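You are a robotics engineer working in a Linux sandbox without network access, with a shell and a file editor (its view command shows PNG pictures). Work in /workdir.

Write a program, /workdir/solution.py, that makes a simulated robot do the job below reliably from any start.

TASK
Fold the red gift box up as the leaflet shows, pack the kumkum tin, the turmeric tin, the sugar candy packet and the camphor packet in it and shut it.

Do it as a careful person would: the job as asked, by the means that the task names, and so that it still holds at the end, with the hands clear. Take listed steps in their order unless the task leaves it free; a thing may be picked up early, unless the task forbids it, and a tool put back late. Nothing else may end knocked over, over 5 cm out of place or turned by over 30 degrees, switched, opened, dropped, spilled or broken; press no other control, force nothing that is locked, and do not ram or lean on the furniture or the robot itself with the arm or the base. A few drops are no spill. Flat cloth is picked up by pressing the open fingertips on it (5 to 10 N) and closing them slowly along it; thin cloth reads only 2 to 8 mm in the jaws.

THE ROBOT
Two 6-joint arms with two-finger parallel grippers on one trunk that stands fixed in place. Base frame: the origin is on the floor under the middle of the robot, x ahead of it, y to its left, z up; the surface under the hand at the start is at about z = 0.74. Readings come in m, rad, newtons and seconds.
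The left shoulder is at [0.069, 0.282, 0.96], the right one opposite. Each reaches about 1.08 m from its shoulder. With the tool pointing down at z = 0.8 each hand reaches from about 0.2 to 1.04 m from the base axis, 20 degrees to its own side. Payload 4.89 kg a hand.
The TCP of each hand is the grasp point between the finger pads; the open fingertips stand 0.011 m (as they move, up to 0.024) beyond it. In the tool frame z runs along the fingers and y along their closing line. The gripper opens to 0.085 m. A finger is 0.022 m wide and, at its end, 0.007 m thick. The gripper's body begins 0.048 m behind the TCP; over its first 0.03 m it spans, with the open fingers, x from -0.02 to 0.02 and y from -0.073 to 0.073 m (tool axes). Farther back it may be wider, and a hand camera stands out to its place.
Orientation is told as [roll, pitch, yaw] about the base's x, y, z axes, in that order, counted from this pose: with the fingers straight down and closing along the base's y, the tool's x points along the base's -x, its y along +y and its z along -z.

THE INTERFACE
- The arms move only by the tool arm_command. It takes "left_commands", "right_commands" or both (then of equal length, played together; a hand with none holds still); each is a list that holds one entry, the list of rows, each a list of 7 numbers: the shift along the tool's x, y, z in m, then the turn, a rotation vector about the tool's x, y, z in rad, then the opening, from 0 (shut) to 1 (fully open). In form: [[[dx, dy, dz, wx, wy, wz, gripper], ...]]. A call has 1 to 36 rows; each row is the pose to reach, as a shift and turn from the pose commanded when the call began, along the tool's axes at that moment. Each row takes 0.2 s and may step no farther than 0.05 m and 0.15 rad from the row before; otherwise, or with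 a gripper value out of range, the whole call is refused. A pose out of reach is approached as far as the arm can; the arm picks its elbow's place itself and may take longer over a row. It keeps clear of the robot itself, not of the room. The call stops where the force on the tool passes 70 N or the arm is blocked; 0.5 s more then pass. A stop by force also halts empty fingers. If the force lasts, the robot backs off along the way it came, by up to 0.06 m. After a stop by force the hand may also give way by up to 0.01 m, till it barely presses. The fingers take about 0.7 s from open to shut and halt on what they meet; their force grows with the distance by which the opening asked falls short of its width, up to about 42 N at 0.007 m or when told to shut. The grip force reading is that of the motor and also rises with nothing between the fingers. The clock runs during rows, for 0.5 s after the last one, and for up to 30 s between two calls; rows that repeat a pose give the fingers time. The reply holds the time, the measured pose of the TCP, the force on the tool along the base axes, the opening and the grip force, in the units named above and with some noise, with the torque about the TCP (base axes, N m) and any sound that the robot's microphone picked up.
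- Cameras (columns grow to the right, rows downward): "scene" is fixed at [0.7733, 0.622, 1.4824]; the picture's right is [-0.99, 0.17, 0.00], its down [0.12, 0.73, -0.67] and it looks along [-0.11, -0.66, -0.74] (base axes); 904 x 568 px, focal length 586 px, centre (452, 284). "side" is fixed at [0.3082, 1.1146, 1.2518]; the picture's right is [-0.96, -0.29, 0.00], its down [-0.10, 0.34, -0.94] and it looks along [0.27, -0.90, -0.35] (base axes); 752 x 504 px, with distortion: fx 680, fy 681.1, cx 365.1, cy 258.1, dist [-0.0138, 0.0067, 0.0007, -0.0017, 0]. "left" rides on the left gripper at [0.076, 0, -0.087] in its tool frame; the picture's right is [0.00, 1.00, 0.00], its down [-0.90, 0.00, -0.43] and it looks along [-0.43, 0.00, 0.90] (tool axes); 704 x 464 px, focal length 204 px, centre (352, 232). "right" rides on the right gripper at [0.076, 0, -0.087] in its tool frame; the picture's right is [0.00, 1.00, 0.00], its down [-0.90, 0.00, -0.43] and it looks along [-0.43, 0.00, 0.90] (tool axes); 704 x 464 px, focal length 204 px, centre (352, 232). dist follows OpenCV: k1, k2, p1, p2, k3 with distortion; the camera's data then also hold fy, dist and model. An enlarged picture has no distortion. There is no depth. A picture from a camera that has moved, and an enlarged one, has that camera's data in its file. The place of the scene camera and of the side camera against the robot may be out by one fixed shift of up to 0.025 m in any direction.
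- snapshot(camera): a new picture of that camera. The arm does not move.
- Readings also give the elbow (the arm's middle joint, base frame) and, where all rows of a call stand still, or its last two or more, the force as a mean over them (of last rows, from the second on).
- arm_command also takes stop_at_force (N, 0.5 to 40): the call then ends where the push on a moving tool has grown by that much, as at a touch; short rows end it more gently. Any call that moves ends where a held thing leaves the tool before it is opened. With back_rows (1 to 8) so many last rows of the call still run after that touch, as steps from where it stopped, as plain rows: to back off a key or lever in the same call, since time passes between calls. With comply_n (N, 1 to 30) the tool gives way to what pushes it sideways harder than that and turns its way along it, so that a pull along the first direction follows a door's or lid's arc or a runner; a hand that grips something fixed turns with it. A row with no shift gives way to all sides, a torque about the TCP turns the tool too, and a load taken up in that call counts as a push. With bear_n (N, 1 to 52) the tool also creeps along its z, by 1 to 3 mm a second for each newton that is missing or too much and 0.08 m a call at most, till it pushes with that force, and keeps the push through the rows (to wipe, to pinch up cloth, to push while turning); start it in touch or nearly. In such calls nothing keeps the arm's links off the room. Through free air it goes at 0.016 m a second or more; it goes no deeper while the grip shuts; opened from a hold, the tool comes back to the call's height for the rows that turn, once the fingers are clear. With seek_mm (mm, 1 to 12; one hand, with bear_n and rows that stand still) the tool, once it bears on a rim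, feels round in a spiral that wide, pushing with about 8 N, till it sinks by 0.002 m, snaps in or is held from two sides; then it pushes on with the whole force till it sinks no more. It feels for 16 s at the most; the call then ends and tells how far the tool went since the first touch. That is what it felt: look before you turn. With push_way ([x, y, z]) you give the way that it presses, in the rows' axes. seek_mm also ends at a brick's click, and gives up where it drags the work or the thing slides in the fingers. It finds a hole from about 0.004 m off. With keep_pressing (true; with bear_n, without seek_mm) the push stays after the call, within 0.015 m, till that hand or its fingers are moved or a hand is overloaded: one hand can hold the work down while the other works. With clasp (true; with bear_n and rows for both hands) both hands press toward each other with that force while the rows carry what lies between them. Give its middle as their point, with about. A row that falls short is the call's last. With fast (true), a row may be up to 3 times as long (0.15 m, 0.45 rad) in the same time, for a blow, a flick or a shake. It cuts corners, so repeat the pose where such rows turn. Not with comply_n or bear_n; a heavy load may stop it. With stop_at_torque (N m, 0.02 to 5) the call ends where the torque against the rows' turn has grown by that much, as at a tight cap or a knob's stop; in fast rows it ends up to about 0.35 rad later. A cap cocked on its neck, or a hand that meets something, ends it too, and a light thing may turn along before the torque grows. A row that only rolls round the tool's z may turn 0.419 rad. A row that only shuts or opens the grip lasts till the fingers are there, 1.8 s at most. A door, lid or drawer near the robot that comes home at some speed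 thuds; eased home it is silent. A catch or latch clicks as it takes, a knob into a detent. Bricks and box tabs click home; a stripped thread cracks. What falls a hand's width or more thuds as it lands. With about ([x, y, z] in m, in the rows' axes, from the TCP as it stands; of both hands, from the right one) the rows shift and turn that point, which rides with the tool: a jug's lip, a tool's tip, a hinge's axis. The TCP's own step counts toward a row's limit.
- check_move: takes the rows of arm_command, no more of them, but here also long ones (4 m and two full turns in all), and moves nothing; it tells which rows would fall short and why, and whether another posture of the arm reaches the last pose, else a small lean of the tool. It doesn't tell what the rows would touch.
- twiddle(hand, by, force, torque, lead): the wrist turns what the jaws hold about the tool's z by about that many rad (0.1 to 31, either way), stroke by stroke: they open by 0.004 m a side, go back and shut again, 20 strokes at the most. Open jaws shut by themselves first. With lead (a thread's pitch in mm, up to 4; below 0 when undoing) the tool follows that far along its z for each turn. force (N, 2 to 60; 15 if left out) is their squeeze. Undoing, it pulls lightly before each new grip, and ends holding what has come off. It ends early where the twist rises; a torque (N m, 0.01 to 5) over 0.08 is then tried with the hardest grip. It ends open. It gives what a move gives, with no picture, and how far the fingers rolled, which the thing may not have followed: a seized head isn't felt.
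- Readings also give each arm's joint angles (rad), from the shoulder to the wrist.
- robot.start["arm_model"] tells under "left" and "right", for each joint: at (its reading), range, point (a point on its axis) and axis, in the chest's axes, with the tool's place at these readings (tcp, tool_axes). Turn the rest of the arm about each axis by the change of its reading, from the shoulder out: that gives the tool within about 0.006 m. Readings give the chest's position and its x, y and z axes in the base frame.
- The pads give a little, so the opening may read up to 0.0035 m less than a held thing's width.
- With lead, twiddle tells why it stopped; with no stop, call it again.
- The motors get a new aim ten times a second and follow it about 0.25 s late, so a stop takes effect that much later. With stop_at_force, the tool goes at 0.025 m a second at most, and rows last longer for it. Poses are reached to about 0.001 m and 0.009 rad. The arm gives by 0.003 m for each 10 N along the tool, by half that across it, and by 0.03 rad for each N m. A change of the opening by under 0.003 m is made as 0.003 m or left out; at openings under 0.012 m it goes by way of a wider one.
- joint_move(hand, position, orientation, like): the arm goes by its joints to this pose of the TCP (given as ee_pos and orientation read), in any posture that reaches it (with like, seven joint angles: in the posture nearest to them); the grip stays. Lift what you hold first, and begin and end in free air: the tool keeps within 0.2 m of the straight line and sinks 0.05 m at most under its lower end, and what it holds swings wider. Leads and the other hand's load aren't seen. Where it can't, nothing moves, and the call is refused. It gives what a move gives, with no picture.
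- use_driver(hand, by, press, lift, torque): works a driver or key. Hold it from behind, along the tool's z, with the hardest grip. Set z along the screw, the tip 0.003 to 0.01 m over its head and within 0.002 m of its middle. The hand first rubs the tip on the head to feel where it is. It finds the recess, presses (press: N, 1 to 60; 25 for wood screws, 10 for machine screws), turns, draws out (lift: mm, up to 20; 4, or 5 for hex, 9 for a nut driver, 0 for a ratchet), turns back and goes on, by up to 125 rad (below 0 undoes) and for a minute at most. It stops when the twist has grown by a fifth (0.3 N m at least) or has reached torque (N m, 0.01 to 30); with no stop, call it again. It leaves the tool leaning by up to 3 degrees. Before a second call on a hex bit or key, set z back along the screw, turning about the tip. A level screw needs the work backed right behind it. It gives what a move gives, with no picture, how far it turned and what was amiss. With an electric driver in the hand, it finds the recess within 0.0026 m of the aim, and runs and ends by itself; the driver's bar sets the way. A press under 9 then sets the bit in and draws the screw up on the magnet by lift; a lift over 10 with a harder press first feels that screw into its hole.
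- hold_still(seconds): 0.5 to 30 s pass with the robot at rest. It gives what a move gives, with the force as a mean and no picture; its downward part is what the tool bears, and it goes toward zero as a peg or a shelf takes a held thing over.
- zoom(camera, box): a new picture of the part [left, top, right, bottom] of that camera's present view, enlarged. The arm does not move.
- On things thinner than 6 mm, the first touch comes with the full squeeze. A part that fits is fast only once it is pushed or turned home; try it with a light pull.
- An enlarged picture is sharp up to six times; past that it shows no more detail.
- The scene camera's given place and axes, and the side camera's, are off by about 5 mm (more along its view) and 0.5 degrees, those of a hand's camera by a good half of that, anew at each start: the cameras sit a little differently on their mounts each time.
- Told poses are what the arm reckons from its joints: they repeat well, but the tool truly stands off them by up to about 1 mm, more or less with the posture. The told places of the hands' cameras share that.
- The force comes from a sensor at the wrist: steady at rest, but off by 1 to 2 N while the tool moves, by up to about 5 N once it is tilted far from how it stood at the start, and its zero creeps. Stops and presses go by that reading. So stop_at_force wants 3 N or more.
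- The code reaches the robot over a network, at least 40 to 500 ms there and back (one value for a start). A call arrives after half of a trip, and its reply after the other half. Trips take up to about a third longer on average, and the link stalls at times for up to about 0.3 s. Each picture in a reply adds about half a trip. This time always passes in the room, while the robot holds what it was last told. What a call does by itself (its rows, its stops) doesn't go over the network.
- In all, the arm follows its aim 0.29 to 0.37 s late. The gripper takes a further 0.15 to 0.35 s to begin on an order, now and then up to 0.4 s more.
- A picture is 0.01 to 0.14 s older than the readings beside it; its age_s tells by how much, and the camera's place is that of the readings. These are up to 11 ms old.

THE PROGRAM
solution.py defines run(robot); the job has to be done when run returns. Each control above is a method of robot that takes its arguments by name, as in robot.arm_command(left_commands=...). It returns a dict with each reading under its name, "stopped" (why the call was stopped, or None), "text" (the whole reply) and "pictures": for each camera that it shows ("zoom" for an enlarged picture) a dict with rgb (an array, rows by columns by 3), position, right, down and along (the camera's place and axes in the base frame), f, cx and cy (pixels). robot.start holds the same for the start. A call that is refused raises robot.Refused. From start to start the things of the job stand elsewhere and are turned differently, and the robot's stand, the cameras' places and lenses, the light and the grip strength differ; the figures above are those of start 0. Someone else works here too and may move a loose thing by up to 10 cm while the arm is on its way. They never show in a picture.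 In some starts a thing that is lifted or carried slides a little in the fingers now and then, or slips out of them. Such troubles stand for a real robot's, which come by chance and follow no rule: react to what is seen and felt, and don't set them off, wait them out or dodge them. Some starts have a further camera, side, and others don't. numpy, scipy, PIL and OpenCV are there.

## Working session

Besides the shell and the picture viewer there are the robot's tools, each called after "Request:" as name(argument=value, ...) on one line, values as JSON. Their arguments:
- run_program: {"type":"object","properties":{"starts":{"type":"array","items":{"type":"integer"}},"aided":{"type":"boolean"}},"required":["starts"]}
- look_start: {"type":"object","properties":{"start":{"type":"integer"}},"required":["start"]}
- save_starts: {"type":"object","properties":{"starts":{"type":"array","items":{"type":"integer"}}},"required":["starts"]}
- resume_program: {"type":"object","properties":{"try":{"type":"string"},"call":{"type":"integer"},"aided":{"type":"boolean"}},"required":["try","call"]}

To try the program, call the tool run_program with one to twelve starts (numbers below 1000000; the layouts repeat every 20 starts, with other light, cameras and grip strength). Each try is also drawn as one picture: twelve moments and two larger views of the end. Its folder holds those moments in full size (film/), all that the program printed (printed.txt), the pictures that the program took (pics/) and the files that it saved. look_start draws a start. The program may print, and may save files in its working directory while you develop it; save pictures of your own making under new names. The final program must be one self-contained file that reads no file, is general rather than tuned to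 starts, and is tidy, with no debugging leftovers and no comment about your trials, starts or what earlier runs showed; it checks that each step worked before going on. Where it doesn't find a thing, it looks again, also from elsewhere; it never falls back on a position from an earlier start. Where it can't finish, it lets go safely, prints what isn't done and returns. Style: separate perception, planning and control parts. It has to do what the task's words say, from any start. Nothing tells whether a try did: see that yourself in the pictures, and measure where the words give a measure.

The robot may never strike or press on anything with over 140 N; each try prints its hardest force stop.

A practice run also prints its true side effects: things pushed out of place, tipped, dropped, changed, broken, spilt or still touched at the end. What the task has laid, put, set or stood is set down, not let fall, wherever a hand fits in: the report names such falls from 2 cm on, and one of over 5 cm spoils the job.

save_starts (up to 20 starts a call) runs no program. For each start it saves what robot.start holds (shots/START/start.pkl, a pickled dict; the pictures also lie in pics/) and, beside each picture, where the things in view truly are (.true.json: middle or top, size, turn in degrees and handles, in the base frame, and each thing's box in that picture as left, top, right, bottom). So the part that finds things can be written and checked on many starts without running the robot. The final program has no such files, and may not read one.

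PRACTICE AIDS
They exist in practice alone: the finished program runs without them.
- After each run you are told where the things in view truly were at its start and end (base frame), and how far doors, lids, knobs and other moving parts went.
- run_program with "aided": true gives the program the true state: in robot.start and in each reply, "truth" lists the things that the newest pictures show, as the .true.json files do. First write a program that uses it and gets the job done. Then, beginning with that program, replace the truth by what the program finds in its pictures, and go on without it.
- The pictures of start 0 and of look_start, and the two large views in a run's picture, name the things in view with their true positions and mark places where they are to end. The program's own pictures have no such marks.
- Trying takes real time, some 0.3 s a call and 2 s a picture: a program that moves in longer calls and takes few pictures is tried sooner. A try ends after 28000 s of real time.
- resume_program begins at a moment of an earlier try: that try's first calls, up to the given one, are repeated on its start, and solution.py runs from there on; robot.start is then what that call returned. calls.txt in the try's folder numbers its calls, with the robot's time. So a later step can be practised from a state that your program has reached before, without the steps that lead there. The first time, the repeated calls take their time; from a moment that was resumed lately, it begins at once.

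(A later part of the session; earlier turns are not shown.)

```bash
cd /workdir && wc -l dev/core.py dev/see.py dev/plan.py dev/job.py dev/run.py dev/dbg.py && cat dev/mk.sh && cat dev/core.py
```

```text
  181 dev/core.py
  386 dev/see.py
  213 dev/plan.py
  398 dev/job.py
   48 dev/run.py
   59 dev/dbg.py
 1285 total
#!/bin/bash
# [R=try:call] [L=last step] dev/mk.sh
cd /workdir; python3 - "$R" "$L" > tmp/res.py <<'PY'
import sys, json, glob, os
r, l = sys.argv[1:3]; o = {}
if l: o['last'] = int(l)
if r:
    t, n = r.split(':'); o['n'] = int(n); o['job'] = json.load(open(glob.glob(f'runs/{t}*/saves.json')[0]))[n]
print('RESUME =', o)
PY
cat tmp/res.py dev/core.py dev/see.py dev/plan.py dev/job.py dev/dbg.py dev/run.py > solution.py; python3 -m py_compile solution.py; cut -c1-60 tmp/res.py
import copy
import math
import re
from typing import NamedTuple

import cv2
import numpy as np
from scipy.spatial.transform import Rotation

TABLE = 740.0
STROKE = 85.4
HANDS = ("left", "right")
DOWN = np.diag([-1.0, 1.0, -1.0])


def sin(a):
    return math.sin(math.radians(a))


def cos(a):
    return math.cos(math.radians(a))


def turn2(a):
    return np.array([[cos(a), -sin(a)], [sin(a), cos(a)]])


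def wrap(a, period=360.0):
    return (a + period / 2) % period - period / 2


def spin(*degrees):
    return Rotation.from_rotvec(np.radians(degrees)).as_matrix()


def finger_reach(w):
    """How far the finger ends stand beyond the TCP at opening w."""
    return 9.7 + math.sqrt(57.5 ** 2 - (w / 2 - 5.7) ** 2) - 44.0


class Key(NamedTuple):
    """A hand pose. The point (ox, oy) of the finger ends, in tool axes, is at (x, y, z); the camera
    is on the side of azimuth cam; the hand leans lx, ly degrees toward +x, +y and is w open."""
    x: float
    y: float
    z: float
    cam: float = -90.0
    lx: float = 0.0
    ly: float = 0.0
    w: float = 0.0
    ox: float = 0.0
    oy: float = 0.0

    def but(self, **changes):
        return self._replace(**changes)

    def moved(self, x=0.0, y=0.0, z=0.0):
        return self._replace(x=self.x + x, y=self.y + y, z=self.z + z)

    def axes(self):
        return spin(-self.ly, self.lx, 0) @ spin(0, 0, self.cam + 180) @ DOWN

    def tcp(self):
        return np.array(self[:3]) - self.axes() @ [self.ox, self.oy, finger_reach(self.w)]

    def on_lowest_corner(self):
        rise = self.axes()[2]
        return self._replace(ox=-11 * float(np.clip(rise[0] * 30, -1, 1)),
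                             oy=-(self.w / 2 + 6) * float(np.clip(rise[1] * 30, -1, 1)))


class Frame(NamedTuple):
    """A level frame on the table; with side = -1 its x is mirrored."""
    x: float
    y: float
    yaw: float
    side: int = 1

    def mirrored(self, side):
        return self._replace(side=side)

    def point(self, x, y):
        return np.array([self.x, self.y]) + turn2(self.yaw) @ [x * self.side, y]

    def local(self, p):
        return (np.asarray(p)[..., :2] - [self.x, self.y]) @ turn2(self.yaw) * [self.side, 1]

    def key(self, k):
        lx, ly = turn2(self.yaw) @ [k.lx * self.side, k.ly]
        cam = k.cam if self.side > 0 else -180 - k.cam
        return Key(*self.point(k.x, k.y), k.z + TABLE, cam + self.yaw, lx, ly, k.w, k.ox, k.oy * self.side)

    def keys(self, *keys):
        return [self.key(k) for k in keys]


class Setback(Exception):
    """An attempt went wrong."""


class Arms:
    """Moves the hands through keys (base frame) and keeps the newest readings."""

    def __init__(self, robot):
        self.robot = robot
        self.reply = robot.start
        self.key = {}
        for hand in HANDS:
            self.key[hand] = Key(0, 0, 0, -180, w=min(STROKE, self.width(hand)))
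            self.key[hand] = self.measured(hand)

    def width(self, hand):
        return 1000 * self.reply[hand + "_grip_width"]

    def force(self, hand):
        return np.array(self.reply.get(hand + "_mean force", self.reply[hand + "_force"]))

    def measured(self, hand):
        """The hand's pose as read, told like its present key."""
        like = self.key[hand]
        axes = Rotation.from_euler("xyz", self.reply[hand + "_orientation"]).as_matrix() @ DOWN
        up = -axes[:, 2]
        level = math.hypot(up[0], up[1])
        lx, ly = up[:2] / max(level, 1e-9) * math.degrees(math.atan2(level, up[2]))
        side = spin(-ly, lx, 0).T @ axes[:, 0]
        cam = like.cam + wrap(math.degrees(math.atan2(side[1], side[0])) - like.cam)
        tip = 1000 * np.array(self.reply[hand + "_ee_pos"]) + axes @ [like.ox, like.oy, finger_reach(like.w)]
        return Key(*tip, cam, lx, ly, like.w, like.ox, like.oy)

    def _steps(self, start, keys, step, turn):
        out = []
        for end in keys:
            a, b = np.array(start, float), np.array(end, float)
            swing = 1.05 * np.linalg.norm(b[3:6] - a[3:6])
            shift = np.linalg.norm(b[:3] - a[:3])
            reach = shift + np.linalg.norm(b[7:] - a[7:]) + swing * 0.8
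            n = max(1, math.ceil(max(shift / step, swing / turn, reach / 46) - 1e-6))
            out += [Key(*(a + (b - a) * i / n)) for i in range(1, n + 1)]
            start = end
        return out

    def _play(self, steps, options):
        rows = {}
        for hand, keys in steps.items():
            origin, axes = self.key[hand].tcp(), self.key[hand].axes()
            rows[hand + "_commands"] = [[
                [*(axes.T @ (k.tcp() - origin) / 1000).tolist(),
                 *Rotation.from_matrix(axes.T @ k.axes()).as_rotvec().tolist(),
                 float(np.clip(k.w / STROKE, 0, 1))] for k in keys]]
        self.reply = self.robot.arm_command(**rows, **options)
        stopped = self.reply["stopped"]
        if not stopped:
            self.key.update({hand: keys[-1] for hand, keys in steps.items()})
            return None, len(next(iter(steps.values())))
        row = re.search(r"row (\d+)", stopped)
        done = int(row.group(1)) if row else len(next(iter(steps.values())))
        self.key.update({hand: keys[min(done, len(keys)) - 1] for hand, keys in steps.items()})
        for hand in HANDS if "measured one" in stopped else steps:
            self.key[hand] = self.measured(hand)
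        return stopped, done

    def move(self, paths, step=45.0, turn=8.3, carrying=False, **options):
        """Plays the hands' lists of keys together; returns why it stopped, or None."""
        steps = {hand: self._steps(self.key[hand], keys, step, turn) for hand, keys in paths.items()}
        while any(steps.values()):
            count = min(36, max(map(len, steps.values())))
            aims = {hand: (steps.get(hand) or [self.key[hand]])[-1] for hand in HANDS}
            stopped, done = self._play({hand: (keys + [aims[hand]] * count)[:count]
                                        for hand, keys in steps.items()}, options)
            steps = {hand: keys[done:] for hand, keys in steps.items()}
            if stopped and (carrying or "left the tool" not in stopped):
                return stopped
            if stopped:
                # Card that slides off the fingers counts as a lost load: go on, the other hand too.
                for hand in HANDS:
                    rest = steps.get(hand) or [aims[hand]]
                    steps[hand] = self._steps(self.key[hand], rest[:1], step, turn) + rest[1:]
        return None

    def wait(self, seconds):
        self.reply = self.robot.hold_still(seconds=seconds)
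```

```bash
cd /workdir && cat dev/plan.py
```

```text
# ---------------------------------------------------------------- planning
# Keys are in the box frame (x to the right along the front wall, y toward the lid) and for the right hand;
# the left hand takes them mirrored.

SIGN = {"right": 1, "left": -1}
OTHER = {"right": "left", "left": "right"}
FACING = -90.0          # the box's yaw when its front wall faces the robot
OVERHANG = 21.0         # how far the flat front wall is to stand out over the table's edge
WORK_X = 530.0          # the box's nearest place at which the leaning hands stay clear of the trunk
HUB = (0.0, 46.0)       # the middle of the smallest circle round the flat blank
LEAN = 13.0             # a carrying hand leans so much, to pass the standing lid

PERCH = Key(200, -45, 170)
HOLD_BLANK = Key(10, 15, CARD, -90, 32, 12).on_lowest_corner()
HOLD_AHEAD = Key(0, -20, CARD, -90, 25, -12).on_lowest_corner()
HOLD_SIDE = Key(140, -20, CARD, -90, 42, -8).on_lowest_corner()
HOLD_FLOOR = Key(48, -5, CARD, 0, 10, -8).on_lowest_corner()
HOLD_RIM = Key(87, -18, 61, 0, 22, 0, 50, -11)
HOLD_RIM_WIDE = HOLD_RIM.but(y=-8, w=70)

# Where each item is set down, and where a packet's inner face is then pushed to, out of the tins' way.
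SLOTS = {SUGAR: (26, -2), CAMPHOR: (-31, -2), TURMERIC: (-5, 27), KUMKUM: (-5, -22)}
PUSHED_TO = {SUGAR: 27.5, CAMPHOR: -37.5}


def place_of(state):
    return np.array([state["x"], state["y"]])


def shoulder(hand):
    return np.array([69.0, -282.0 * SIGN[hand]])


def in_reach(hand, key):
    wrist = key.tcp() - 240 * key.axes()[:, 2]
    return np.linalg.norm(wrist[:2] - shoulder(hand)) < 905


def laid_out(edge):
    """The flat blank's frame for folding."""
    return Frame(edge + HALF_Y + CARD / 2 + WALL - 1.8 - OVERHANG, 0.0, FACING)


def turning_place(edge):
    return np.array([edge + 205.0, 0.0])


def distance_to_route(points, box, edge):
    """How far points are from the way that the blank's hub goes."""
    stations = [Frame(box["x"], box["y"], box["yaw"]).point(*HUB), turning_place(edge), laid_out(edge).point(*HUB)]
    route = np.linspace(stations, np.roll(stations, 1, 0), 12).reshape(-1, 2)
    return np.linalg.norm(np.asarray(points)[..., None, :] - route, axis=-1).min(-1)


def plan_stroke(box, edge):
    """Two shut grippers, in opposite notches between ears and side walls, slide and turn the blank toward its place.
    Returns each hand's key beside its notch and its keys from there on, or None if no pair of notches will do."""
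    start, goal = Frame(box["x"], box["y"], box["yaw"]), laid_out(edge)
    wanted, plans = wrap(goal.yaw - start.yaw), []
    for sx, sy in ((1, 1), (1, -1), (-1, 1), (-1, -1)):
        line = wrap(start.yaw + math.degrees(math.atan2(69.5 * sy, 145.5 * sx)) + 90)
        if abs(line) > 70:
            continue
        turn = float(np.clip(wanted, -70 - line, 70 - line))
        frames = [start]
        if abs(wanted) > 20:
            frames += [Frame(*(turning_place(edge) - turn2(yaw) @ HUB), yaw)
                       for yaw in start.yaw + np.linspace(0, turn, 2 + int(abs(turn) / 5))]
        if turn == wanted:
            frames.append(goal._replace(yaw=start.yaw + turn))
        cam = 90 * round((-180 - start.yaw - turn / 2) / 90)
        x, y = (145.5, 69.5) if cam % 180 else (150.5, 64.5)
        beside = {hand: start.key(Key(s * sx * (x + 9), s * sy * (y + 9), 0, cam)) for hand, s in SIGN.items()}
        paths = {hand: [frame.key(Key(s * sx * x, s * sy * y, 0, cam)) for frame in frames] for hand, s in SIGN.items()}
        if abs(turn) >= min(abs(wanted), 5) and all(key.x > edge + 8 and in_reach(hand, key)
                                                    for hand in HANDS for key in [beside[hand], *paths[hand]]):
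            cost = 3 * abs(wanted - turn) + max(abs(line), abs(line + turn)) + 15 * (sx * sy * turn > 0)
            plans.append((cost, beside, paths))
    return min(plans, key=lambda plan: plan[0])[1:] if plans else None


def plan_grasp(item, state, hand, obstacles, narrow):
    """How much room the fingers have, and the key that takes the item; narrow asks for a packet's short side."""
    toward = math.degrees(math.atan2(*(shoulder(hand) - place_of(state))[::-1]))
    middle, plans = -180 + 37 * SIGN[hand], []
    for turn in range(0, 360, 15 if item.round else 180 if narrow else 90):
        cam = middle + wrap(state["yaw"] + turn - middle)
        size = item.length if turn % 180 else item.width
        key = Key(*place_of(state), TABLE + state.get("z", 0.0) + (15 if item.round else 11), cam,
                  LEAN * cos(cam), LEAN * sin(cam), min(size + 16, STROKE))
        beside = np.abs((obstacles - place_of(state)) @ turn2(cam)) - [14, key.w / 2 + 11]
        room = min(8.0, beside.max(1).min(initial=99))
        cost = abs(wrap(cam - toward)) / 30 - room + (size - item.width) / 10 + 50 * (not in_reach(hand, key))
        plans.append((cost, room, key, size))
    return min(plans)[1:]


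def plan_parking(state, others, box, edge):
    """A free spot beside the work, on the item's side of the table."""
    side = 1 if state["y"] > 0 else -1
    spots = np.array([(edge + x, side * y) for x in range(70, 331, 10) for y in range(330, 471, 10)], float)
    crowd = np.linalg.norm(spots[:, None] - np.reshape([place_of(other) for other in others], (-1, 2)), axis=-1)
    cost = (np.linalg.norm(spots - place_of(state), axis=1) + 20 * np.maximum(120 - crowd, 0).sum(1)
            + 20 * np.maximum(335 - distance_to_route(spots, box, edge), 0))
    return spots[cost.argmin()]


def front_key(angle):
    """A shut gripper lifts the overhanging front wall from below, then bears on its outside."""
    if angle < 66:
        y = -HALF_Y - 55 * cos(angle) - 1.5 * sin(angle) + 15 * sin(24) + 2 * cos(24)
        z = 1.5 + 55 * sin(angle) - 1.5 * cos(angle) - 15 * cos(24) + 2 * sin(24)
    else:
        r = np.interp(angle, [130, 144], [42, 45])
        y, z = -HALF_Y - r * cos(angle) - 1.5 * sin(angle), 1.5 + r * sin(angle) - 1.5 * cos(angle)
    return Key(24, y, z, -90, 10, -24, 0, -11, -4)


BACK = WALL + LID + FLAP


def back_edge_key(angle, press, height, cam=-84, lx=0):
    """One finger presses on the far edge of the blank, to lift it by friction."""
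    r = BACK - press
    return Key(-25, HALF_Y + r * cos(angle) + 1.5 * sin(angle), height + r * sin(angle), cam, lx, 0, 60, 11, 35)


def back_under_key(angle, height=1.5, x=30):
    """The other finger, lowered by a lean, takes the lifted edge over and swings it up."""
    if angle > 90:
        r = BACK - 20
        y, z = r * cos(angle) + 2.5 * sin(angle), 1.5 + r * sin(angle) - 1.5 * cos(angle)
    else:
        r = BACK - 1
        y = r * cos(angle) + 1.5 * sin(angle) + 2.5
        z = height + r * sin(angle) - np.interp(angle, [14, 30, 70, 90], [27, 24, 16, 14])
    return Key(x, HALF_Y + y, z, -93, 23, 0, 60, 11, -35)


def back_key(angle, r=45):
    """Both fingers bear on the back wall's outside."""
    return Key(0, HALF_Y + r * cos(angle) + 1.5 * sin(angle), 1.5 + r * sin(angle) - 1.5 * cos(angle), -90, 0, 12, 60, 11)


def tab_key(crease, wall, end, angle, r, swing, z):
    """A shut gripper, leaning in from the side, swings an upright tab of the front (end -1) or back (end 1) in."""
    m = 1.5 + 11 * abs(cos(angle - swing)) + 4 * abs(sin(angle - swing)) + np.interp(angle, [0, 20], [2.5, 0])
    return Key(crease + r * cos(angle) + m * sin(angle), end * (wall - r * sin(angle) + m * cos(angle)), z,
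               -90 - end * swing, 55 * cos(swing), -end * 55 * sin(swing))


def ear_key(end, angle):
    return tab_key(90, 56.8, end, angle, np.interp(angle, [0, 80, 120], [28, 30, 37]),
                   np.interp(angle, [50, 140], [0, 15 + 3 * end]), 17)


def wing_key(angle):
    return tab_key(82, HALF_Y, 1, angle, np.interp(angle, [80, 120], [30, 35]), np.interp(angle, [50, 140], [0, 20]), 102)


def upright_key(end):
    """Pushes the front or back wall, which folding an ear has drawn outward, upright again."""
    return Key(70, end * 68, 36, -87 + end * 13, 53, 3 + end * 13)


def side_edge_key(angle, press, height, cam=-173, ly=0):
    """As back_edge_key, at the outer edge of a side."""
    r = SIDE - 1 - press
    return Key(HALF_X + r * cos(angle) + 1.5 * sin(angle), 16, height + r * sin(angle), cam, 0, ly, 44, 11, 27)


def side_under_key(angle, height):
    r, depth = SIDE - 2, np.interp(angle, [16, 30, 70, 90], [24, 22, 16, 14])
    lx = np.interp(angle, [25, 70], [0, 22])
    x = HALF_X + r * cos(angle) + 1.5 * sin(angle) + 2.5 * (angle < 60) - depth * sin(min(lx, 90 - angle))
    return Key(x, np.interp(angle, [35, 80], [-32, -44]), height + r * sin(angle) - depth * cos(lx),
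               np.interp(angle, [60, 85], [-183, -180]), lx, np.interp(angle, [35, 80], [-26, -6]), 44, 11, -27)


def side_turn_key(turn):
    """Behind the upright side the gripper turns, so that one finger comes to bear on it and one stands off."""
    w = 44 + 8 * turn / 90
    return Key(96 + (11 * cos(turn) + 3.5 * sin(turn)) * cos(25), 2 - turn / 15, 94, turn - 180, 25, -6, w, 0, w / 2 + 3)


def side_over_key(angle):
    """That finger lays the inner wall over toward the box; 0 is level."""
    return Key(91 - 44 * cos(angle) - 2 * sin(angle), -4, 56.5 - 44 * sin(angle) + 2 * cos(angle), -90, 25, -6, 52, 0, 31)


def side_roll_key(angle):
    """The closing fingers roll the inner wall down against the outer one."""
    r, lx = np.interp(angle, [0, 90], [39, 41]), np.interp(angle, [0, 30, 60, 85], [25, 20, 12, 0])
    x = 86.4 - r * cos(angle) - 1.5 * sin(angle)
    w = (95 - x) / cos(lx)
    return Key(x, -4, 56.5 - r * sin(angle) + 1.5 * cos(angle), -90, lx, -6, w, 0, w / 2)


def flap_key(rise, angle, r, ly=0, ox=0):
    """A point on the flap's outside, r from its crease, with the lid raised by rise and the flap folded by angle."""
    dip = angle - rise
    return Key(-30, HALF_Y - LID * cos(rise) - r * cos(dip) - 1.5 * sin(dip),
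               56.8 + LID * sin(rise) - r * sin(dip) + 1.5 * cos(dip), -90, 0, ly, 0, ox)


def fork_key(rise, angle, r, back, gap=0):
    """The open fingers straddle the crease between lid and flap, and so steer both."""
    front = flap_key(rise, angle, r)
    dy = HALF_Y - (LID - back) * cos(rise) + (1.5 + gap) * sin(rise) - front.y
    dz = 56.8 + (LID - back) * sin(rise) + (1.5 + gap) * cos(rise) - front.z
    return Key(-25, front.y + dy / 2, front.z + dz / 2, 0, 0, -math.degrees(math.atan2(dz, dy)), math.hypot(dy, dz))
```

```bash
cd /workdir && cat dev/job.py; cat dev/run.py dev/dbg.py
```

```text
# ---------------------------------------------------------------- the job

class Job:
    """The steps in the leaflet's order. Each ends with a check, and raises Setback if that fails."""

    def __init__(self, robot):
        self.arms, self.eyes = Arms(robot), Eyes(robot)
        self.box, self.items, self.edge = None, {}, None
        self.holding = None
        self.views = []

    def steps(self):
        return [("find the things", self.survey), ("lay the blank out", self.lay_out),
                ("fold the front wall", self.fold_front), ("lift the back wall", self.lift_back),
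                ("fold the back wall", self.fold_back), ("move the box off the edge", self.push_away),
                *[(f"fold the {hand} ears", self.fold_ears, hand) for hand in ("right", "left")],
                *[(f"fold and lock the {hand} side", self.fold_side, hand) for hand in ("left", "right")],
                *[(f"pack the {item.name}", self.pack, item) for item in SLOTS],
                *[(f"fold the {hand} wing", self.fold_wing, hand) for hand in ("left", "right")],
                ("fold the flap", self.fold_flap), ("shut the lid", self.shut_lid)]

    # ---- moving and looking

    def frame(self, hand="right"):
        return Frame(self.box["x"], self.box["y"], FACING + wrap(self.box["yaw"] - FACING), SIGN[hand])

    def move(self, paths, **options):
        stopped = self.arms.move(paths, **options)
        if stopped and "stop_at_force" not in options:
            raise Setback(stopped)
        return stopped

    def go(self, hand, *keys, **options):
        return self.move({hand: self.frame(hand).keys(*keys)}, **options)

    def felt(self, hand):
        """Where the hand is, in its box frame."""
        key = self.arms.measured(hand)
        return np.array([*self.frame(hand).local(key[:2]), key.z - TABLE])

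    def free_hands(self):
        return [hand for hand in HANDS if not self.holding or hand != self.holding[0]]

    def perch(self, hands, z=PERCH.z):
        frames = {hand: self.frame(hand) if self.box.get("front") else self.frame(hand)._replace(yaw=FACING)
                  for hand in hands}
        self.move({hand: frame.keys(*[PERCH.but(z=z)] * 3) for hand, frame in frames.items()})

    def look(self, *creases, hands=None, z=PERCH.z):
        """Finds the box again from beside it, and measures the named creases; returns how far it has moved."""
        hands = hands or self.free_hands()
        for height in (z, z + 130):
            self.perch(hands, height)
            self.views = [self.eyes.view(hand) for hand in hands]
            box = self.eyes.box(self.views, self.box, creases)
            if box:
                moved = np.linalg.norm(place_of(box) - place_of(self.box)) + 2 * abs(wrap(box["yaw"] - self.box["yaw"]))
                self.box = box
                return moved
        raise Setback("the box isn't seen")

    def expect(self, angles, tolerance=20, **options):
        self.box.update(angles)
        self.look(*angles, **options)
        for name, angle in angles.items():
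            if abs(self.box[name] - angle) > tolerance:
                raise Setback(f"the {name} stands at {self.box[name]:.0f} degrees")

    def hold(self, hand, key):
        """One hand presses the box on the table while the other works."""
        if self.holding == (hand, key):
            return
        self.release()
        for _ in range(3):
            self.go(hand, key.but(z=100))
            if self.look(hands=[OTHER[hand]]) < 8:
                break
        self.holding = (hand, key)
        self.go(hand, key.moved(z=8))
        self.go(hand, *[key.moved(z=-8.5)] * 2, step=6)
        if self.arms.force(hand)[2] < 9:
            raise Setback("the holding hand feels no box")

    def release(self):
        if self.holding:
            hand, key = self.holding
            self.holding = None
            self.go(hand, key.moved(z=10), key.but(z=100), PERCH)

    # ---- making ready

    def survey(self):
        self.holding, views = None, []
        for x, y, turn in ((580, 200, 0), (680, 300, 90), (500, 330, -30), (760, 170, 20)):
            self.move({hand: [Key(x, -s * y, TABLE + 325, -180 + s * turn, w=STROKE)] * 4 for hand, s in SIGN.items()})
            views = views[-2:] + [self.eyes.view(hand) for hand in HANDS]
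            self.box = self.eyes.find_blank(views) if len(views) > 2 else None
            if self.box:
                self.edge = self.eyes.table_edge(views, self.box)
                for item in ITEMS:
                    self.items[item] = self.eyes.find_item(item, views, self.box, self.edge) or self.items.get(item)
                if all(self.items.values()):
                    return
        raise Setback("not everything is seen")

    def lay_out(self):
        """Clears the middle of the table and slides the blank there, its front wall over the edge."""
        for _ in range(14):
            blocking = [item for item in ITEMS if self.grasp(item, True)[1] < 2
                        or distance_to_route(place_of(self.items[item]), self.box, self.edge) < 300]
            goal = laid_out(self.edge)
            ahead, aside = self.frame().point(24, -HALF_Y) - goal.point(24, -HALF_Y)
            if blocking:
                self.park(max(blocking, key=lambda item: self.grasp(item, False)[1]))
            elif abs(ahead) > 6 or abs(aside) > 30 or abs(wrap(self.box["yaw"] - FACING)) > 4:
                self.slide_blank()
            else:
                return
        raise Setback("the blank doesn't come to its place")

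    def slide_blank(self):
        self.look()
        plan = plan_stroke(self.box, self.edge)
        if not plan:
            return self.drag_blank()
        self.move({hand: [key.moved(z=70)] * 3 for hand, key in plan[0].items()})
        box = self.eyes.box([self.eyes.view(hand) for hand in HANDS], self.box)
        if box and np.linalg.norm(place_of(box) - place_of(self.box)) < 5 and abs(box["yaw"] - self.box["yaw"]) < 2:
            beside, paths = plan
            self.move({hand: [key.moved(z=10)] for hand, key in beside.items()})
            self.move({hand: [key.moved(z=-2)] * 2 for hand, key in beside.items()}, step=6)
            level = {hand: self.arms.measured(hand).z - TABLE - 1.5 for hand in HANDS}
            self.move({hand: [key.moved(z=level[hand]) for key in [beside[hand], *keys, keys[-1]]]
                       for hand, keys in paths.items()}, step=16, turn=6)
            ends = {hand: np.array(keys[-1][:2]) for hand, keys in paths.items()}
            self.move({hand: [keys[-1].moved(*0.025 * (ends[hand] - ends[OTHER[hand]]), z) for z in (2, 70)]
                       for hand, keys in paths.items()})
            moved = Frame(*(ends["left"] + ends["right"]) / 2, self.box["yaw"] + paths["left"][-1].cam - beside["left"].cam)
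            self.box.update(x=moved.x, y=moved.y, yaw=moved.yaw)
        self.look()

    def drag_blank(self):
        """Where no notches can be used, one fingertip presses on the floor and draws the blank to the middle."""
        hand = "left" if self.box["y"] > 0 else "right"
        key = Key(*self.frame().point(0, 30), TABLE + CARD, -180)
        shift = turning_place(self.edge) - self.frame().point(*HUB)
        self.move({OTHER[hand]: [self.arms.key[OTHER[hand]].but(y=330 * SIGN[hand])], hand: [key.moved(z=70), key.moved(z=8)]})
        self.move({hand: [key.moved(z=-2), key.moved(z=-2), key.moved(*shift, -2), key.moved(*shift, 20)]}, step=12)
        self.box.update(x=self.box["x"] + shift[0], y=self.box["y"] + shift[1])
        self.look()

    # ---- carrying

    def grasp(self, item, narrow):
        hand = "left" if self.items[item]["y"] > 0 else "right"
        others = np.vstack([other.footprint(state) for other, state in self.items.items() if other is not item])
        return hand, *plan_grasp(item, self.items[item], hand, others, narrow)

    def pick(self, item, narrow):
        """Takes the item and lifts it; returns the hand and its key as it was on the table."""
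        for _ in range(4):
            hand, _, key, size = self.grasp(item, narrow)
            self.move({hand: [key.moved(z=95)] * 3})
            view = self.eyes.view(hand)
            state = self.eyes.item(item, [self.eyes.closer(view, self.items[item], 70)], self.items[item])
            if not state:
                self.items[item] = self.eyes.find_item(item, [view], self.box, self.edge) or self.seek(item)
                continue
            self.items[item] = state
            hand, _, exact, size = self.grasp(item, narrow)
            if abs(exact.cam - key.cam) > 45 or math.dist(exact[:2], key[:2]) > 25:
                continue
            self.move({hand: [exact.moved(z=28)]})
            if not self.move({hand: [exact]}, stop_at_force=8):
                key = exact.but(w=size - 6)
                self.move({hand: [key] * 5})
                if abs(self.arms.width(hand) - size + 1) < 3.5:
                    self.move({hand: [key.moved(z=35)]}, step=15, carrying=True)
                    return hand, key
                self.move({hand: [exact] * 4})
            self.move({hand: [exact.moved(z=95)]})
        raise Setback(f"the {item.name} can't be gripped")

    def seek(self, item):
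        """Looks for an item from several places."""
        for x, y in ((0, 330), (200, 330), (100, 480)):
            self.move({hand: [self.arms.key[hand].but(z=TABLE + 280)] +
                       [Key(self.edge + 130 + x, -SIGN[hand] * y, TABLE + 280, -180, w=STROKE)] * 3
                       for hand in self.free_hands()})
            state = self.eyes.find_item(item, [self.eyes.view(hand) for hand in self.free_hands()], self.box, self.edge)
            if state:
                return state
        raise Setback(f"the {item.name} isn't seen")

    def set_down(self, hand, key):
        """Lowers what the hand carries till it stands, and lets go; returns how far above key that was."""
        self.move({hand: [key.moved(z=-1.5)]}, stop_at_force=5, carrying=True)
        key, early = self.arms.key[hand], self.arms.measured(hand).z - key.z
        key = key.but(w=key.w + 10)
        self.move({hand: [key] * 5})
        self.move({hand: [key.moved(*np.tan(np.radians([key.lx, key.ly])) * 85, 85)]}, step=25)
        return early

    def park(self, item):
        hand, key = self.pick(item, False)
        x, y = plan_parking(self.items[item], [state for other, state in self.items.items() if other is not item],
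                            self.box, self.edge)
        key = key.but(x=x, y=y)
        self.move({hand: [key.moved(z=35), key.moved(z=10)]}, step=35, carrying=True)
        self.set_down(hand, key)
        self.items[item] = {"x": x, "y": y, "yaw": self.items[item]["yaw"]}

    # ---- folding

    def fold_front(self):
        self.hold("left", HOLD_BLANK)
        below = front_key(0)
        self.go("right", below.moved(y=-30, z=75), below.moved(y=-20, z=25))
        if self.go("right", below.moved(y=-20, z=-5), below.moved(y=-4, z=-5), stop_at_force=12):
            raise Setback("the table is in the way under the front wall")
        self.go("right", *[front_key(angle) for angle in range(0, 139, 6)], step=10)
        self.go("right", front_key(146), front_key(154), front_key(161), front_key(168), step=2)
        self.arms.wait(4)
        force = np.linalg.norm(self.arms.force("right"))
        self.go("right", *[front_key(angle) for angle in range(145, 69, -15)],
                front_key(70).moved(y=-25), front_key(70).moved(y=-30, z=60))
        self.box.update({"right front ear": -38, "left front ear": -38})
        self.release()
        self.expect({"front": 92})
        if force < 8:
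            raise Setback("the front wall wasn't felt")

    def feel_edge(self, hand, key, axis):
        """Sets a finger on the table beside an edge of the blank and presses it against that edge.
        That corrects the box's place along the axis; returns the height of the table as this hand reads it."""
        self.go(hand, key(0, -9, 100), key(0, -9, 10))
        self.go(hand, *[key(0, -9, -2)] * 2, step=6)
        height = self.felt(hand)[2] - 0.4
        self.go(hand, *[key(0, 2.5, height)] * 2, step=4)
        shift = np.eye(2)[axis] * (self.felt(hand)[axis] - key(0, 0, 0)[axis])
        if not -1.7 < shift[axis] < 5:
            raise Setback("the blank's edge isn't where it was seen")
        self.box["x"], self.box["y"] = self.frame(hand).point(*shift)
        return height

    def lift_back(self):
        self.hold("left", HOLD_AHEAD)
        height = self.feel_edge("right", back_edge_key, 1)
        self.go("right", back_edge_key(0, 1.7, height), back_edge_key(2, 1.8, height),
                back_edge_key(7, 2.0, height, lx=11), back_edge_key(13, 2.2, height, lx=23), step=10)
        self.go("right", back_edge_key(13, 2.2, height, -88, 23), back_under_key(13.5, height, 38), turn=3)
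        self.go("right", *[back_under_key(angle, height, 38) for angle in (16, 19, 22, 26, 30, 35, 40, 46, 52, 58, 64, 70)], step=25)
        clear = back_under_key(20).moved(y=10)
        self.go("right", *[back_under_key(angle) for angle in range(60, 19, -10)], clear, clear.moved(z=90))
        self.release()
        self.expect({"back": 30}, 15)

    def fold_back(self):
        self.hold("left", HOLD_SIDE)
        clear = back_under_key(20).moved(y=10)
        self.go("right", clear.but(x=150, z=170), clear.moved(z=90), clear, *[back_under_key(angle) for angle in range(30, 131, 10)])
        self.go("right", back_key(130, 120), back_key(130), step=25)
        self.go("right", back_key(145), back_key(157), back_key(169), step=2)
        self.arms.wait(5)
        force = np.linalg.norm(self.arms.force("right"))
        off = back_key(100, 50).but(ly=25)
        self.go("right", back_key(135), off, off.moved(y=50, z=10), off.moved(200, 70, 40).but(w=0, ly=0, cam=-120))
        self.box.update({"right back ear": -28, "left back ear": -28, "back": 92})
        self.release()
        self.expect({"back": 92, "lid": 0}, 15)
        if force < 8:
            raise Setback("the back wall wasn't felt")

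    def push_away(self):
        """Near the trunk the hands can't lean, so two spread fingers push the box farther in by its front wall."""
        if self.box["x"] < WORK_X - 20:
            key = Key(0, -HALF_Y - 1.5, 12, -90, 0, -8, 80, -11)
            self.go("right", key.moved(y=-15, z=90), key.moved(y=-15))
            self.move({"right": [Frame(WORK_X, self.box["y"], FACING).key(key)] * 2}, step=12)
            self.box.update(x=WORK_X, yaw=FACING)
            self.go("right", key.moved(y=-15), key.moved(y=-15, z=90))
            self.look()
            if self.box["x"] < WORK_X - 20:
                raise Setback("the box hasn't moved")

    def fold_ears(self, hand):
        self.hold(OTHER[hand], HOLD_FLOOR)
        for end in (-1, 1):
            outside = ear_key(end, 0).but(y=end * 116)
            self.go(hand, outside.but(x=200, y=end * 70, z=70), outside.but(x=175, z=30), outside, outside)
            self.go(hand, ear_key(end, 0), ear_key(end, 20), step=15)
            self.go(hand, *[ear_key(end, angle) for angle in np.linspace(35, 158, 9)], step=25)
            self.arms.wait(1)
            self.go(hand, *[ear_key(end, angle) for angle in (130, 105, 80)], ear_key(end, 80).but(x=175, z=30))
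        for end in (1, -1) if hand == "left" else ():
            key = upright_key(end)
            self.go(hand, key.but(x=175, y=end * 95), key.but(y=end * 95), key, key,
                    key.but(y=end * 90), key.but(x=175, y=end * 90))
        self.expect({f"{hand} front ear": 87, f"{hand} back ear": 87}, 45)

    def fold_side(self, hand):
        self.hold(OTHER[hand], HOLD_FLOOR)
        height = self.feel_edge(hand, side_edge_key, 0)
        self.go(hand, side_edge_key(0, 1.7, height), side_edge_key(3, 1.8, height),
                side_edge_key(10, 2.2, height, ly=-11), side_edge_key(16, 2.8, height, ly=-26), step=10)
        self.go(hand, side_edge_key(16, 2.8, height, -178, -26), side_under_key(16.5, height), turn=3)
        self.go(hand, *[side_under_key(angle, height) for angle in range(18, 91, 6)],
                *[side_turn_key(turn) for turn in range(0, 91, 15)], step=15)
        self.go(hand, *[side_over_key(angle) for angle in range(-80, 6, 14)],
                *[side_roll_key(angle) for angle in range(10, 71, 15)], step=15)
        pinch = Key(90, -4, 19, -90, 0, -6)
        self.go(hand, *[pinch.but(x=x) for x in (86, 86, 88, 88, 90, 90, 90)])
        self.go(hand, *[pinch.but(w=26)] * 3, pinch.but(w=26, z=75), *[pinch.but(z=75)] * 2, pinch.but(x=88, z=65))
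        self.go(hand, *[pinch.but(x=88, z=51)] * 3, step=5)
        clicked = "click" in self.arms.reply["text"]
        self.go(hand, pinch.but(z=90))
        self.box.update({f"{hand} top": 90, f"{hand} inner": 90})
        self.expect({f"{hand} outer": 90})
        if not clicked:
            raise Setback("the tabs didn't click")

    # ---- packing

    def inspect(self, item):
        """Looks into the box; returns the item's outline in the box frame, or None if it isn't there."""
        self.look()
        views = [self.eyes.closer(view, self.box, 110) for view in self.views]
        state = self.eyes.packed(item, views, self.box)
        if state:
            self.items[item] = state
            return self.frame().local(item.footprint(state))
        return None

    def pack(self, item):
        self.release()
        self.look()
        hand, key = self.pick(item, True)
        x, y = SLOTS[item]
        key = Key(x * SIGN[hand], y, key.z - TABLE + CARD, -90, 0, -LEAN, key.w)
        self.go(hand, key.but(x=220, y=-10).moved(z=32), key.but(x=150, y=-10).moved(z=66), key.moved(z=66),
                key.moved(z=66), key.moved(z=30), step=35, carrying=True)
        self.set_down(hand, self.frame(hand).key(key))
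        outline = self.inspect(item)
        if outline is None:
            raise Setback(f"the {item.name} isn't in the box")
        if item in PUSHED_TO:
            hand = "right" if PUSHED_TO[item] > 0 else "left"
            self.hold(OTHER[hand], HOLD_RIM)
            key = Key((outline[:, 0] * SIGN[hand]).min() - 8, outline[:, 1].mean(), 12, -90, -15, -LEAN, 0, 0, -6)
            end = key.but(x=abs(PUSHED_TO[item]))
            self.go(hand, key.but(y=key.y - 18, z=90), key.moved(y=-5, z=22))
            self.go(hand, key, end, end, stop_at_force=10)
            self.go(hand, end.moved(x=-5), end.moved(-10, -18, 80))
            self.release()
            outline = self.inspect(item)

    # ---- shutting

    def fold_wing(self, hand):
        self.hold(OTHER[hand], HOLD_RIM_WIDE)
        behind = wing_key(0)
        self.go(hand, behind.but(x=185, y=0, z=115), behind.but(x=175, y=85), behind.moved(y=12))
        self.go(hand, *[wing_key(angle) for angle in (*range(0, 151, 15), 162)], step=20)
        self.arms.wait(2)
        self.go(hand, *[wing_key(angle) for angle in (140, 115, 90)], wing_key(90).but(x=150))
        self.expect({f"{hand} wing": 88}, 25, z=280)

    def fold_flap(self):
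        """A shut gripper bears on the flap's upright edge, tips the lid forward and folds the flap under its push."""
        self.hold("left", HOLD_RIM_WIDE)
        self.look("lid", z=280)
        edge = flap_key(180 - self.box["back"] - self.box["lid"], 0, FLAP, -5, 6).moved(y=-1.5)
        self.go("right", edge.moved(z=40), edge.moved(z=4))
        self.go("right", *[edge.moved(z=-2.5)] * 2, step=3)
        self.go("right", *[flap_key(rise, angle, FLAP - press, ly, 6) for rise, angle, press, ly in (
            (84, 3, 3, -9), (78, 6, 4, -14), (79, 15, 6, -16), (82, 30, 4, -16), (84, 45, 2, -16),
            (85, 60, 0, -14), (85, 75, 0, -12), (85, 90, 0, -9))], step=4)
        self.arms.wait(1)
        off = flap_key(87, 50, FLAP, -10, 6)
        self.go("right", flap_key(87, 70, FLAP, -10, 6), off, off.moved(z=15), off.moved(z=50))
        self.expect({"flap": 48}, 20, z=280)

    def shut_lid(self):
        self.hold("left", HOLD_RIM_WIDE)
        over = fork_key(87, 55, 36, 3, 12)
        self.go("right", over.moved(z=80), *[over.moved(z=30)] * 2, over)
        self.go("right", *[fork_key(*pose) for pose in (
            (87, 80, 34, 10, 10), (82, 95, 30, 20, 2), (65, 100, 28, 28), (45, 105, 28, 33), (32, 110, 28, 35),
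            (25, 112, 28, 35), (20, 110, 28, 35), (16, 106, 25, 35))], step=6)
        press = Key(-25, -36, 84, 0, 0, -10, 42, 0, -21)
        self.go("right", press, press, press.but(z=70), press.but(z=56), step=5)
        self.arms.wait(3)
        self.go("right", press.but(z=64), press.but(z=120), step=15)
        self.release()
        self.box["flap"] = 90
        self.expect({"lid": 90}, 8)
import pickle, base64, traceback
SH = {'front': 'f', 'back': 'b', 'lid': 'lid', 'flap': 'tuck'}
for _s in ('left', 'right'):
    for _k, _v in {'front ear': 'fe', 'back ear': 'be', 'outer': 'o', 'top': 't', 'inner': 'i', 'wing': 'w'}.items(): SH[f'{_s} {_k}'] = _s[0] + _v
LOG = open('log.txt', 'a')
def log(*a): print(*a, file=LOG, flush=True)
def run(robot):
    spy = Spy(robot); spy.n = RESUME.get('n', 0); J = Job(spy); A = J.arms; E = J.eyes; saves = {}; first = 0
    if 'job' in RESUME:
        first, keys, J.box, items, J.edge, hold, E.mounts = pickle.loads(base64.b64decode(RESUME['job']))
        A.key = {h: Key(*k) for h, k in keys.items()}; J.items = dict(zip(ITEMS, items)); J.holding = hold and (hold[0], Key(*hold[1]))
    aided = 'truth' in robot.start
    def berr(b):
        if not b or not aided: return str(b and (round(b['x']), round(b['y']), round(b['yaw'])))
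        t = spy.box(); return f"err {t.local([b['x'], b['y']])} {wrap(b['yaw'] - t.yaw):.1f}"
    def wrapm(o, name, show):
        f = getattr(o, name)
        def g(*a, **k):
            r = f(*a, **k); log(f'  [{spy.n}] {name}', show(r, *a, **k)); return r
        setattr(o, name, g)
    def ierr(r, it):
        if not r or not aided: return f'{it.name[:3]} {r and np.array([r["x"], r["y"], r["yaw"]])}'
        t = spy.truth[it.name]; return f"{it.name[:3]} err {place_of(r) - np.array(t['centre'][:2]) * 1000} {0 if it.round else wrap(r['yaw'] - t['yaw'], 180):.0f}"
    wrapm(E, 'box', lambda r, v, l, c=(): f"{''.join(x.hand[0] for x in v)} {E.share:.2f} {berr(r)} " + ' '.join(f"{SH[n]}={r[n]:.0f}({spy.ang.get(SH[n], 0):.0f})" for n in dict.fromkeys((*c, 'front', 'back', 'lid')) if r and n in r))
    wrapm(E, 'find_blank', lambda r, v: berr(r)); wrapm(E, 'table_edge', lambda r, *a: f'{r:.1f}')
    wrapm(E, 'item', lambda r, it, *a: f'{E.share:.2f} {ierr(r, it)}'); wrapm(E, 'find_item', lambda r, it, *a: ierr(r, it))
    def moved(hands):
        o = ''
        for h in hands:
            m = A.measured(h); F = A.force(h); b = J.frame() if J.box else Frame(0, 0, 0)
            o += f' {h[0]}:{np.r_[b.local(m[:2]), m.z - TABLE]} e{math.dist(m[:3], A.key[h][:3]):.1f} F{np.r_[F[:2] @ turn2(b.yaw), F[2]]} w{A.width(h):.1f}'
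        ch = {k: v for k, v in spy.ang.items() if abs(v - spy.shown.get(k, 0)) > .9}; spy.shown.update(ch)
        if aided:
            for n in ('red gift box', *[i.name for i in ITEMS]):
                t = spy.truth.get(n); bb = t and (*[round(1000 * c) for c in t['centre']], round(t['yaw']), t.get('tilt'))
                if bb != spy.shown.get(n): o += f' {n[:3]}{bb}'.replace(', ', ','); spy.shown[n] = bb
        return f'{A.reply["time_s"]:.0f}s' + o + ' ' + ' '.join(f'{k}={v:.0f}' for k, v in ch.items())
    wrapm(A, 'move', lambda r, p, **k: moved(p) + (f' STOP {r[:50]}' if r else '')); wrapm(A, 'wait', lambda r, s: moved(J.free_hands()))
    steps = J.steps()
    for i, (name, step, *args) in list(enumerate(steps))[first:RESUME.get('last', 99)]:
        saves[spy.n] = base64.b64encode(pickle.dumps((i, {h: tuple(k) for h, k in A.key.items()}, J.box, [J.items.get(it) for it in ITEMS], J.edge, J.holding and (J.holding[0], tuple(J.holding[1])), E.mounts))).decode()
        json.dump(saves, open('saves.json', 'w')); log(f'== {i} {name} (call {spy.n})')
        try: step(*args)
        except Setback as e:
            print('SETBACK', i, name, e); log('SETBACK', e); return
        except Exception:
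            print(traceback.format_exc()[-700:]); return
    print('done', spy.ang)

np.set_printoptions(precision=1, suppress=True, linewidth=170)
SHORT = {'front wall': 'f', 'back wall': 'b', 'lid': 'lid', 'tuck flap': 'tuck'}
for _s in ('left', 'right'):
    for _k, _v in {'front ear': 'fe', 'back ear': 'be', 'outer wall': 'o', 'wall top': 't', 'inner wall': 'i', 'lid wing': 'w'}.items(): SHORT[f'{_s} {_k}'] = _s[0] + _v
class Spy:
    def __init__(s, robot):
        s.r = robot; s.start = robot.start; s.Refused = robot.Refused; s.n = 0; s.truth = {}; s.ang = {}; s.shown = {}; s.note(robot.start)
    def note(s, r):
        for t in r.get('truth') or []:
            n = t['name'].replace('red gift box ', ''); s.truth[n] = t
            if n in SHORT: s.ang[SHORT[n]] = t['now']
    def __getattr__(s, name):
        def call(**k):
            r = getattr(s.r, name)(**k); s.n += 1; s.note(r); open('texts.txt', 'a').write(f'--- {s.n} {name}\n' + r.get('text', '') + '\n')
            if r.get('stopped') and 'as much as was asked' not in r['stopped']: pass
            for l in r.get('text', '').split('\n'):
                if 'sound' in l.lower() or 'heard' in l.lower(): log('  SOUND', s.n, l[:120])
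            return r
        return call
    def box(s):
        b = s.truth['red gift box']; return Frame(b['centre'][0] * 1000, b['centre'][1] * 1000, b['yaw'])
def say(A, tag, *hands):
    s = A.robot; b = s.box(); o = f'[{s.n}] {A.reply["time_s"]:.0f}s {tag}'
    for h in hands:
        m = A.measured(h); F = A.force(h); e = np.linalg.norm(np.array(m[:3]) - A.key[h][:3])
        o += f' {h[0]}:{np.r_[b.local(m[:2]), m.z - TABLE]} e{e:.1f}/{np.degrees(Rotation.from_matrix(m.axes().T @ A.key[h].axes()).magnitude()):.1f} F{np.r_[F[:2] @ turn2(b.yaw), F[2]]} w{A.width(h):.0f}'
    ch = {k: v for k, v in s.ang.items() if abs(v - s.shown.get(k, 0)) > .9}; s.shown.update(ch)
    t = s.truth['red gift box']; bb = (t['centre'], t['yaw'], t['tilt'])
    if bb != s.shown.get('box'): o += f' box{bb}'; s.shown['box'] = bb
    print(o, ' '.join(f'{k}={v:.0f}' for k, v in ch.items()))
import json
class DevArms(Arms):
    log = {}
    def dump(s):
        s.log[s.robot.n] = {h: [float(v) for v in k] for h, k in s.key.items()}; json.dump(s.log, open('keys.json', 'w'))
    def _play(s, *a):
        r = super()._play(*a); s.dump(); return r
    def wait(s, t):
        super().wait(t); s.dump()
def resume(robot, **w):
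    A = DevArms(Spy(robot)); A.robot.n = RESUME.get('n', 0)
    if 'keys' in RESUME:
        A.key = {h: Key(*k) for h, k in RESUME['keys'].items()}; return A
    for h in HANDS:
        A.key[h] = A.key[h].but(w=w.get(h + '_w', A.key[h].w if A.key[h].w > 3 else 0), cam=w.get(h, -180)); A.key[h] = A.measured(h)
    return A
def shot(A, cam, P=None, half=120):
    """zoomed picture round a base-frame point"""
    pic = A.robot.start['pictures'].get(cam) if cam in ('scene', 'side') else None
    if pic is None: pic = A.robot.snapshot(camera=cam)['pictures'][cam]
    if P is None: return pic
    d = np.array(P) / 1000 - pic['position']; z = d @ pic['along']; u = pic['cx'] + pic['f'] * (d @ pic['right']) / z; v = pic['cy'] + pic['f'] * (d @ pic['down']) / z
    H, W = pic['rgb'].shape[:2]; r = half / 1000 * pic['f'] / z
    return A.robot.zoom(camera=cam, box=[int(max(0, u - r)), int(max(0, v - r * H / W)), int(min(W, u + r)), int(min(H, v + r * H / W))])
def chk(A, h, k):
    o, ax = A.key[h].tcp(), A.key[h].axes()
    t = A.robot.check_move(**{h + '_commands': [[[*(ax.T @ (k.tcp() - o) / 1000).tolist(), *Rotation.from_matrix(ax.T @ k.axes()).as_rotvec().tolist(), k.w / STROKE]]]})['text']
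    return '.' if 'every row is in reach' in t else t
```

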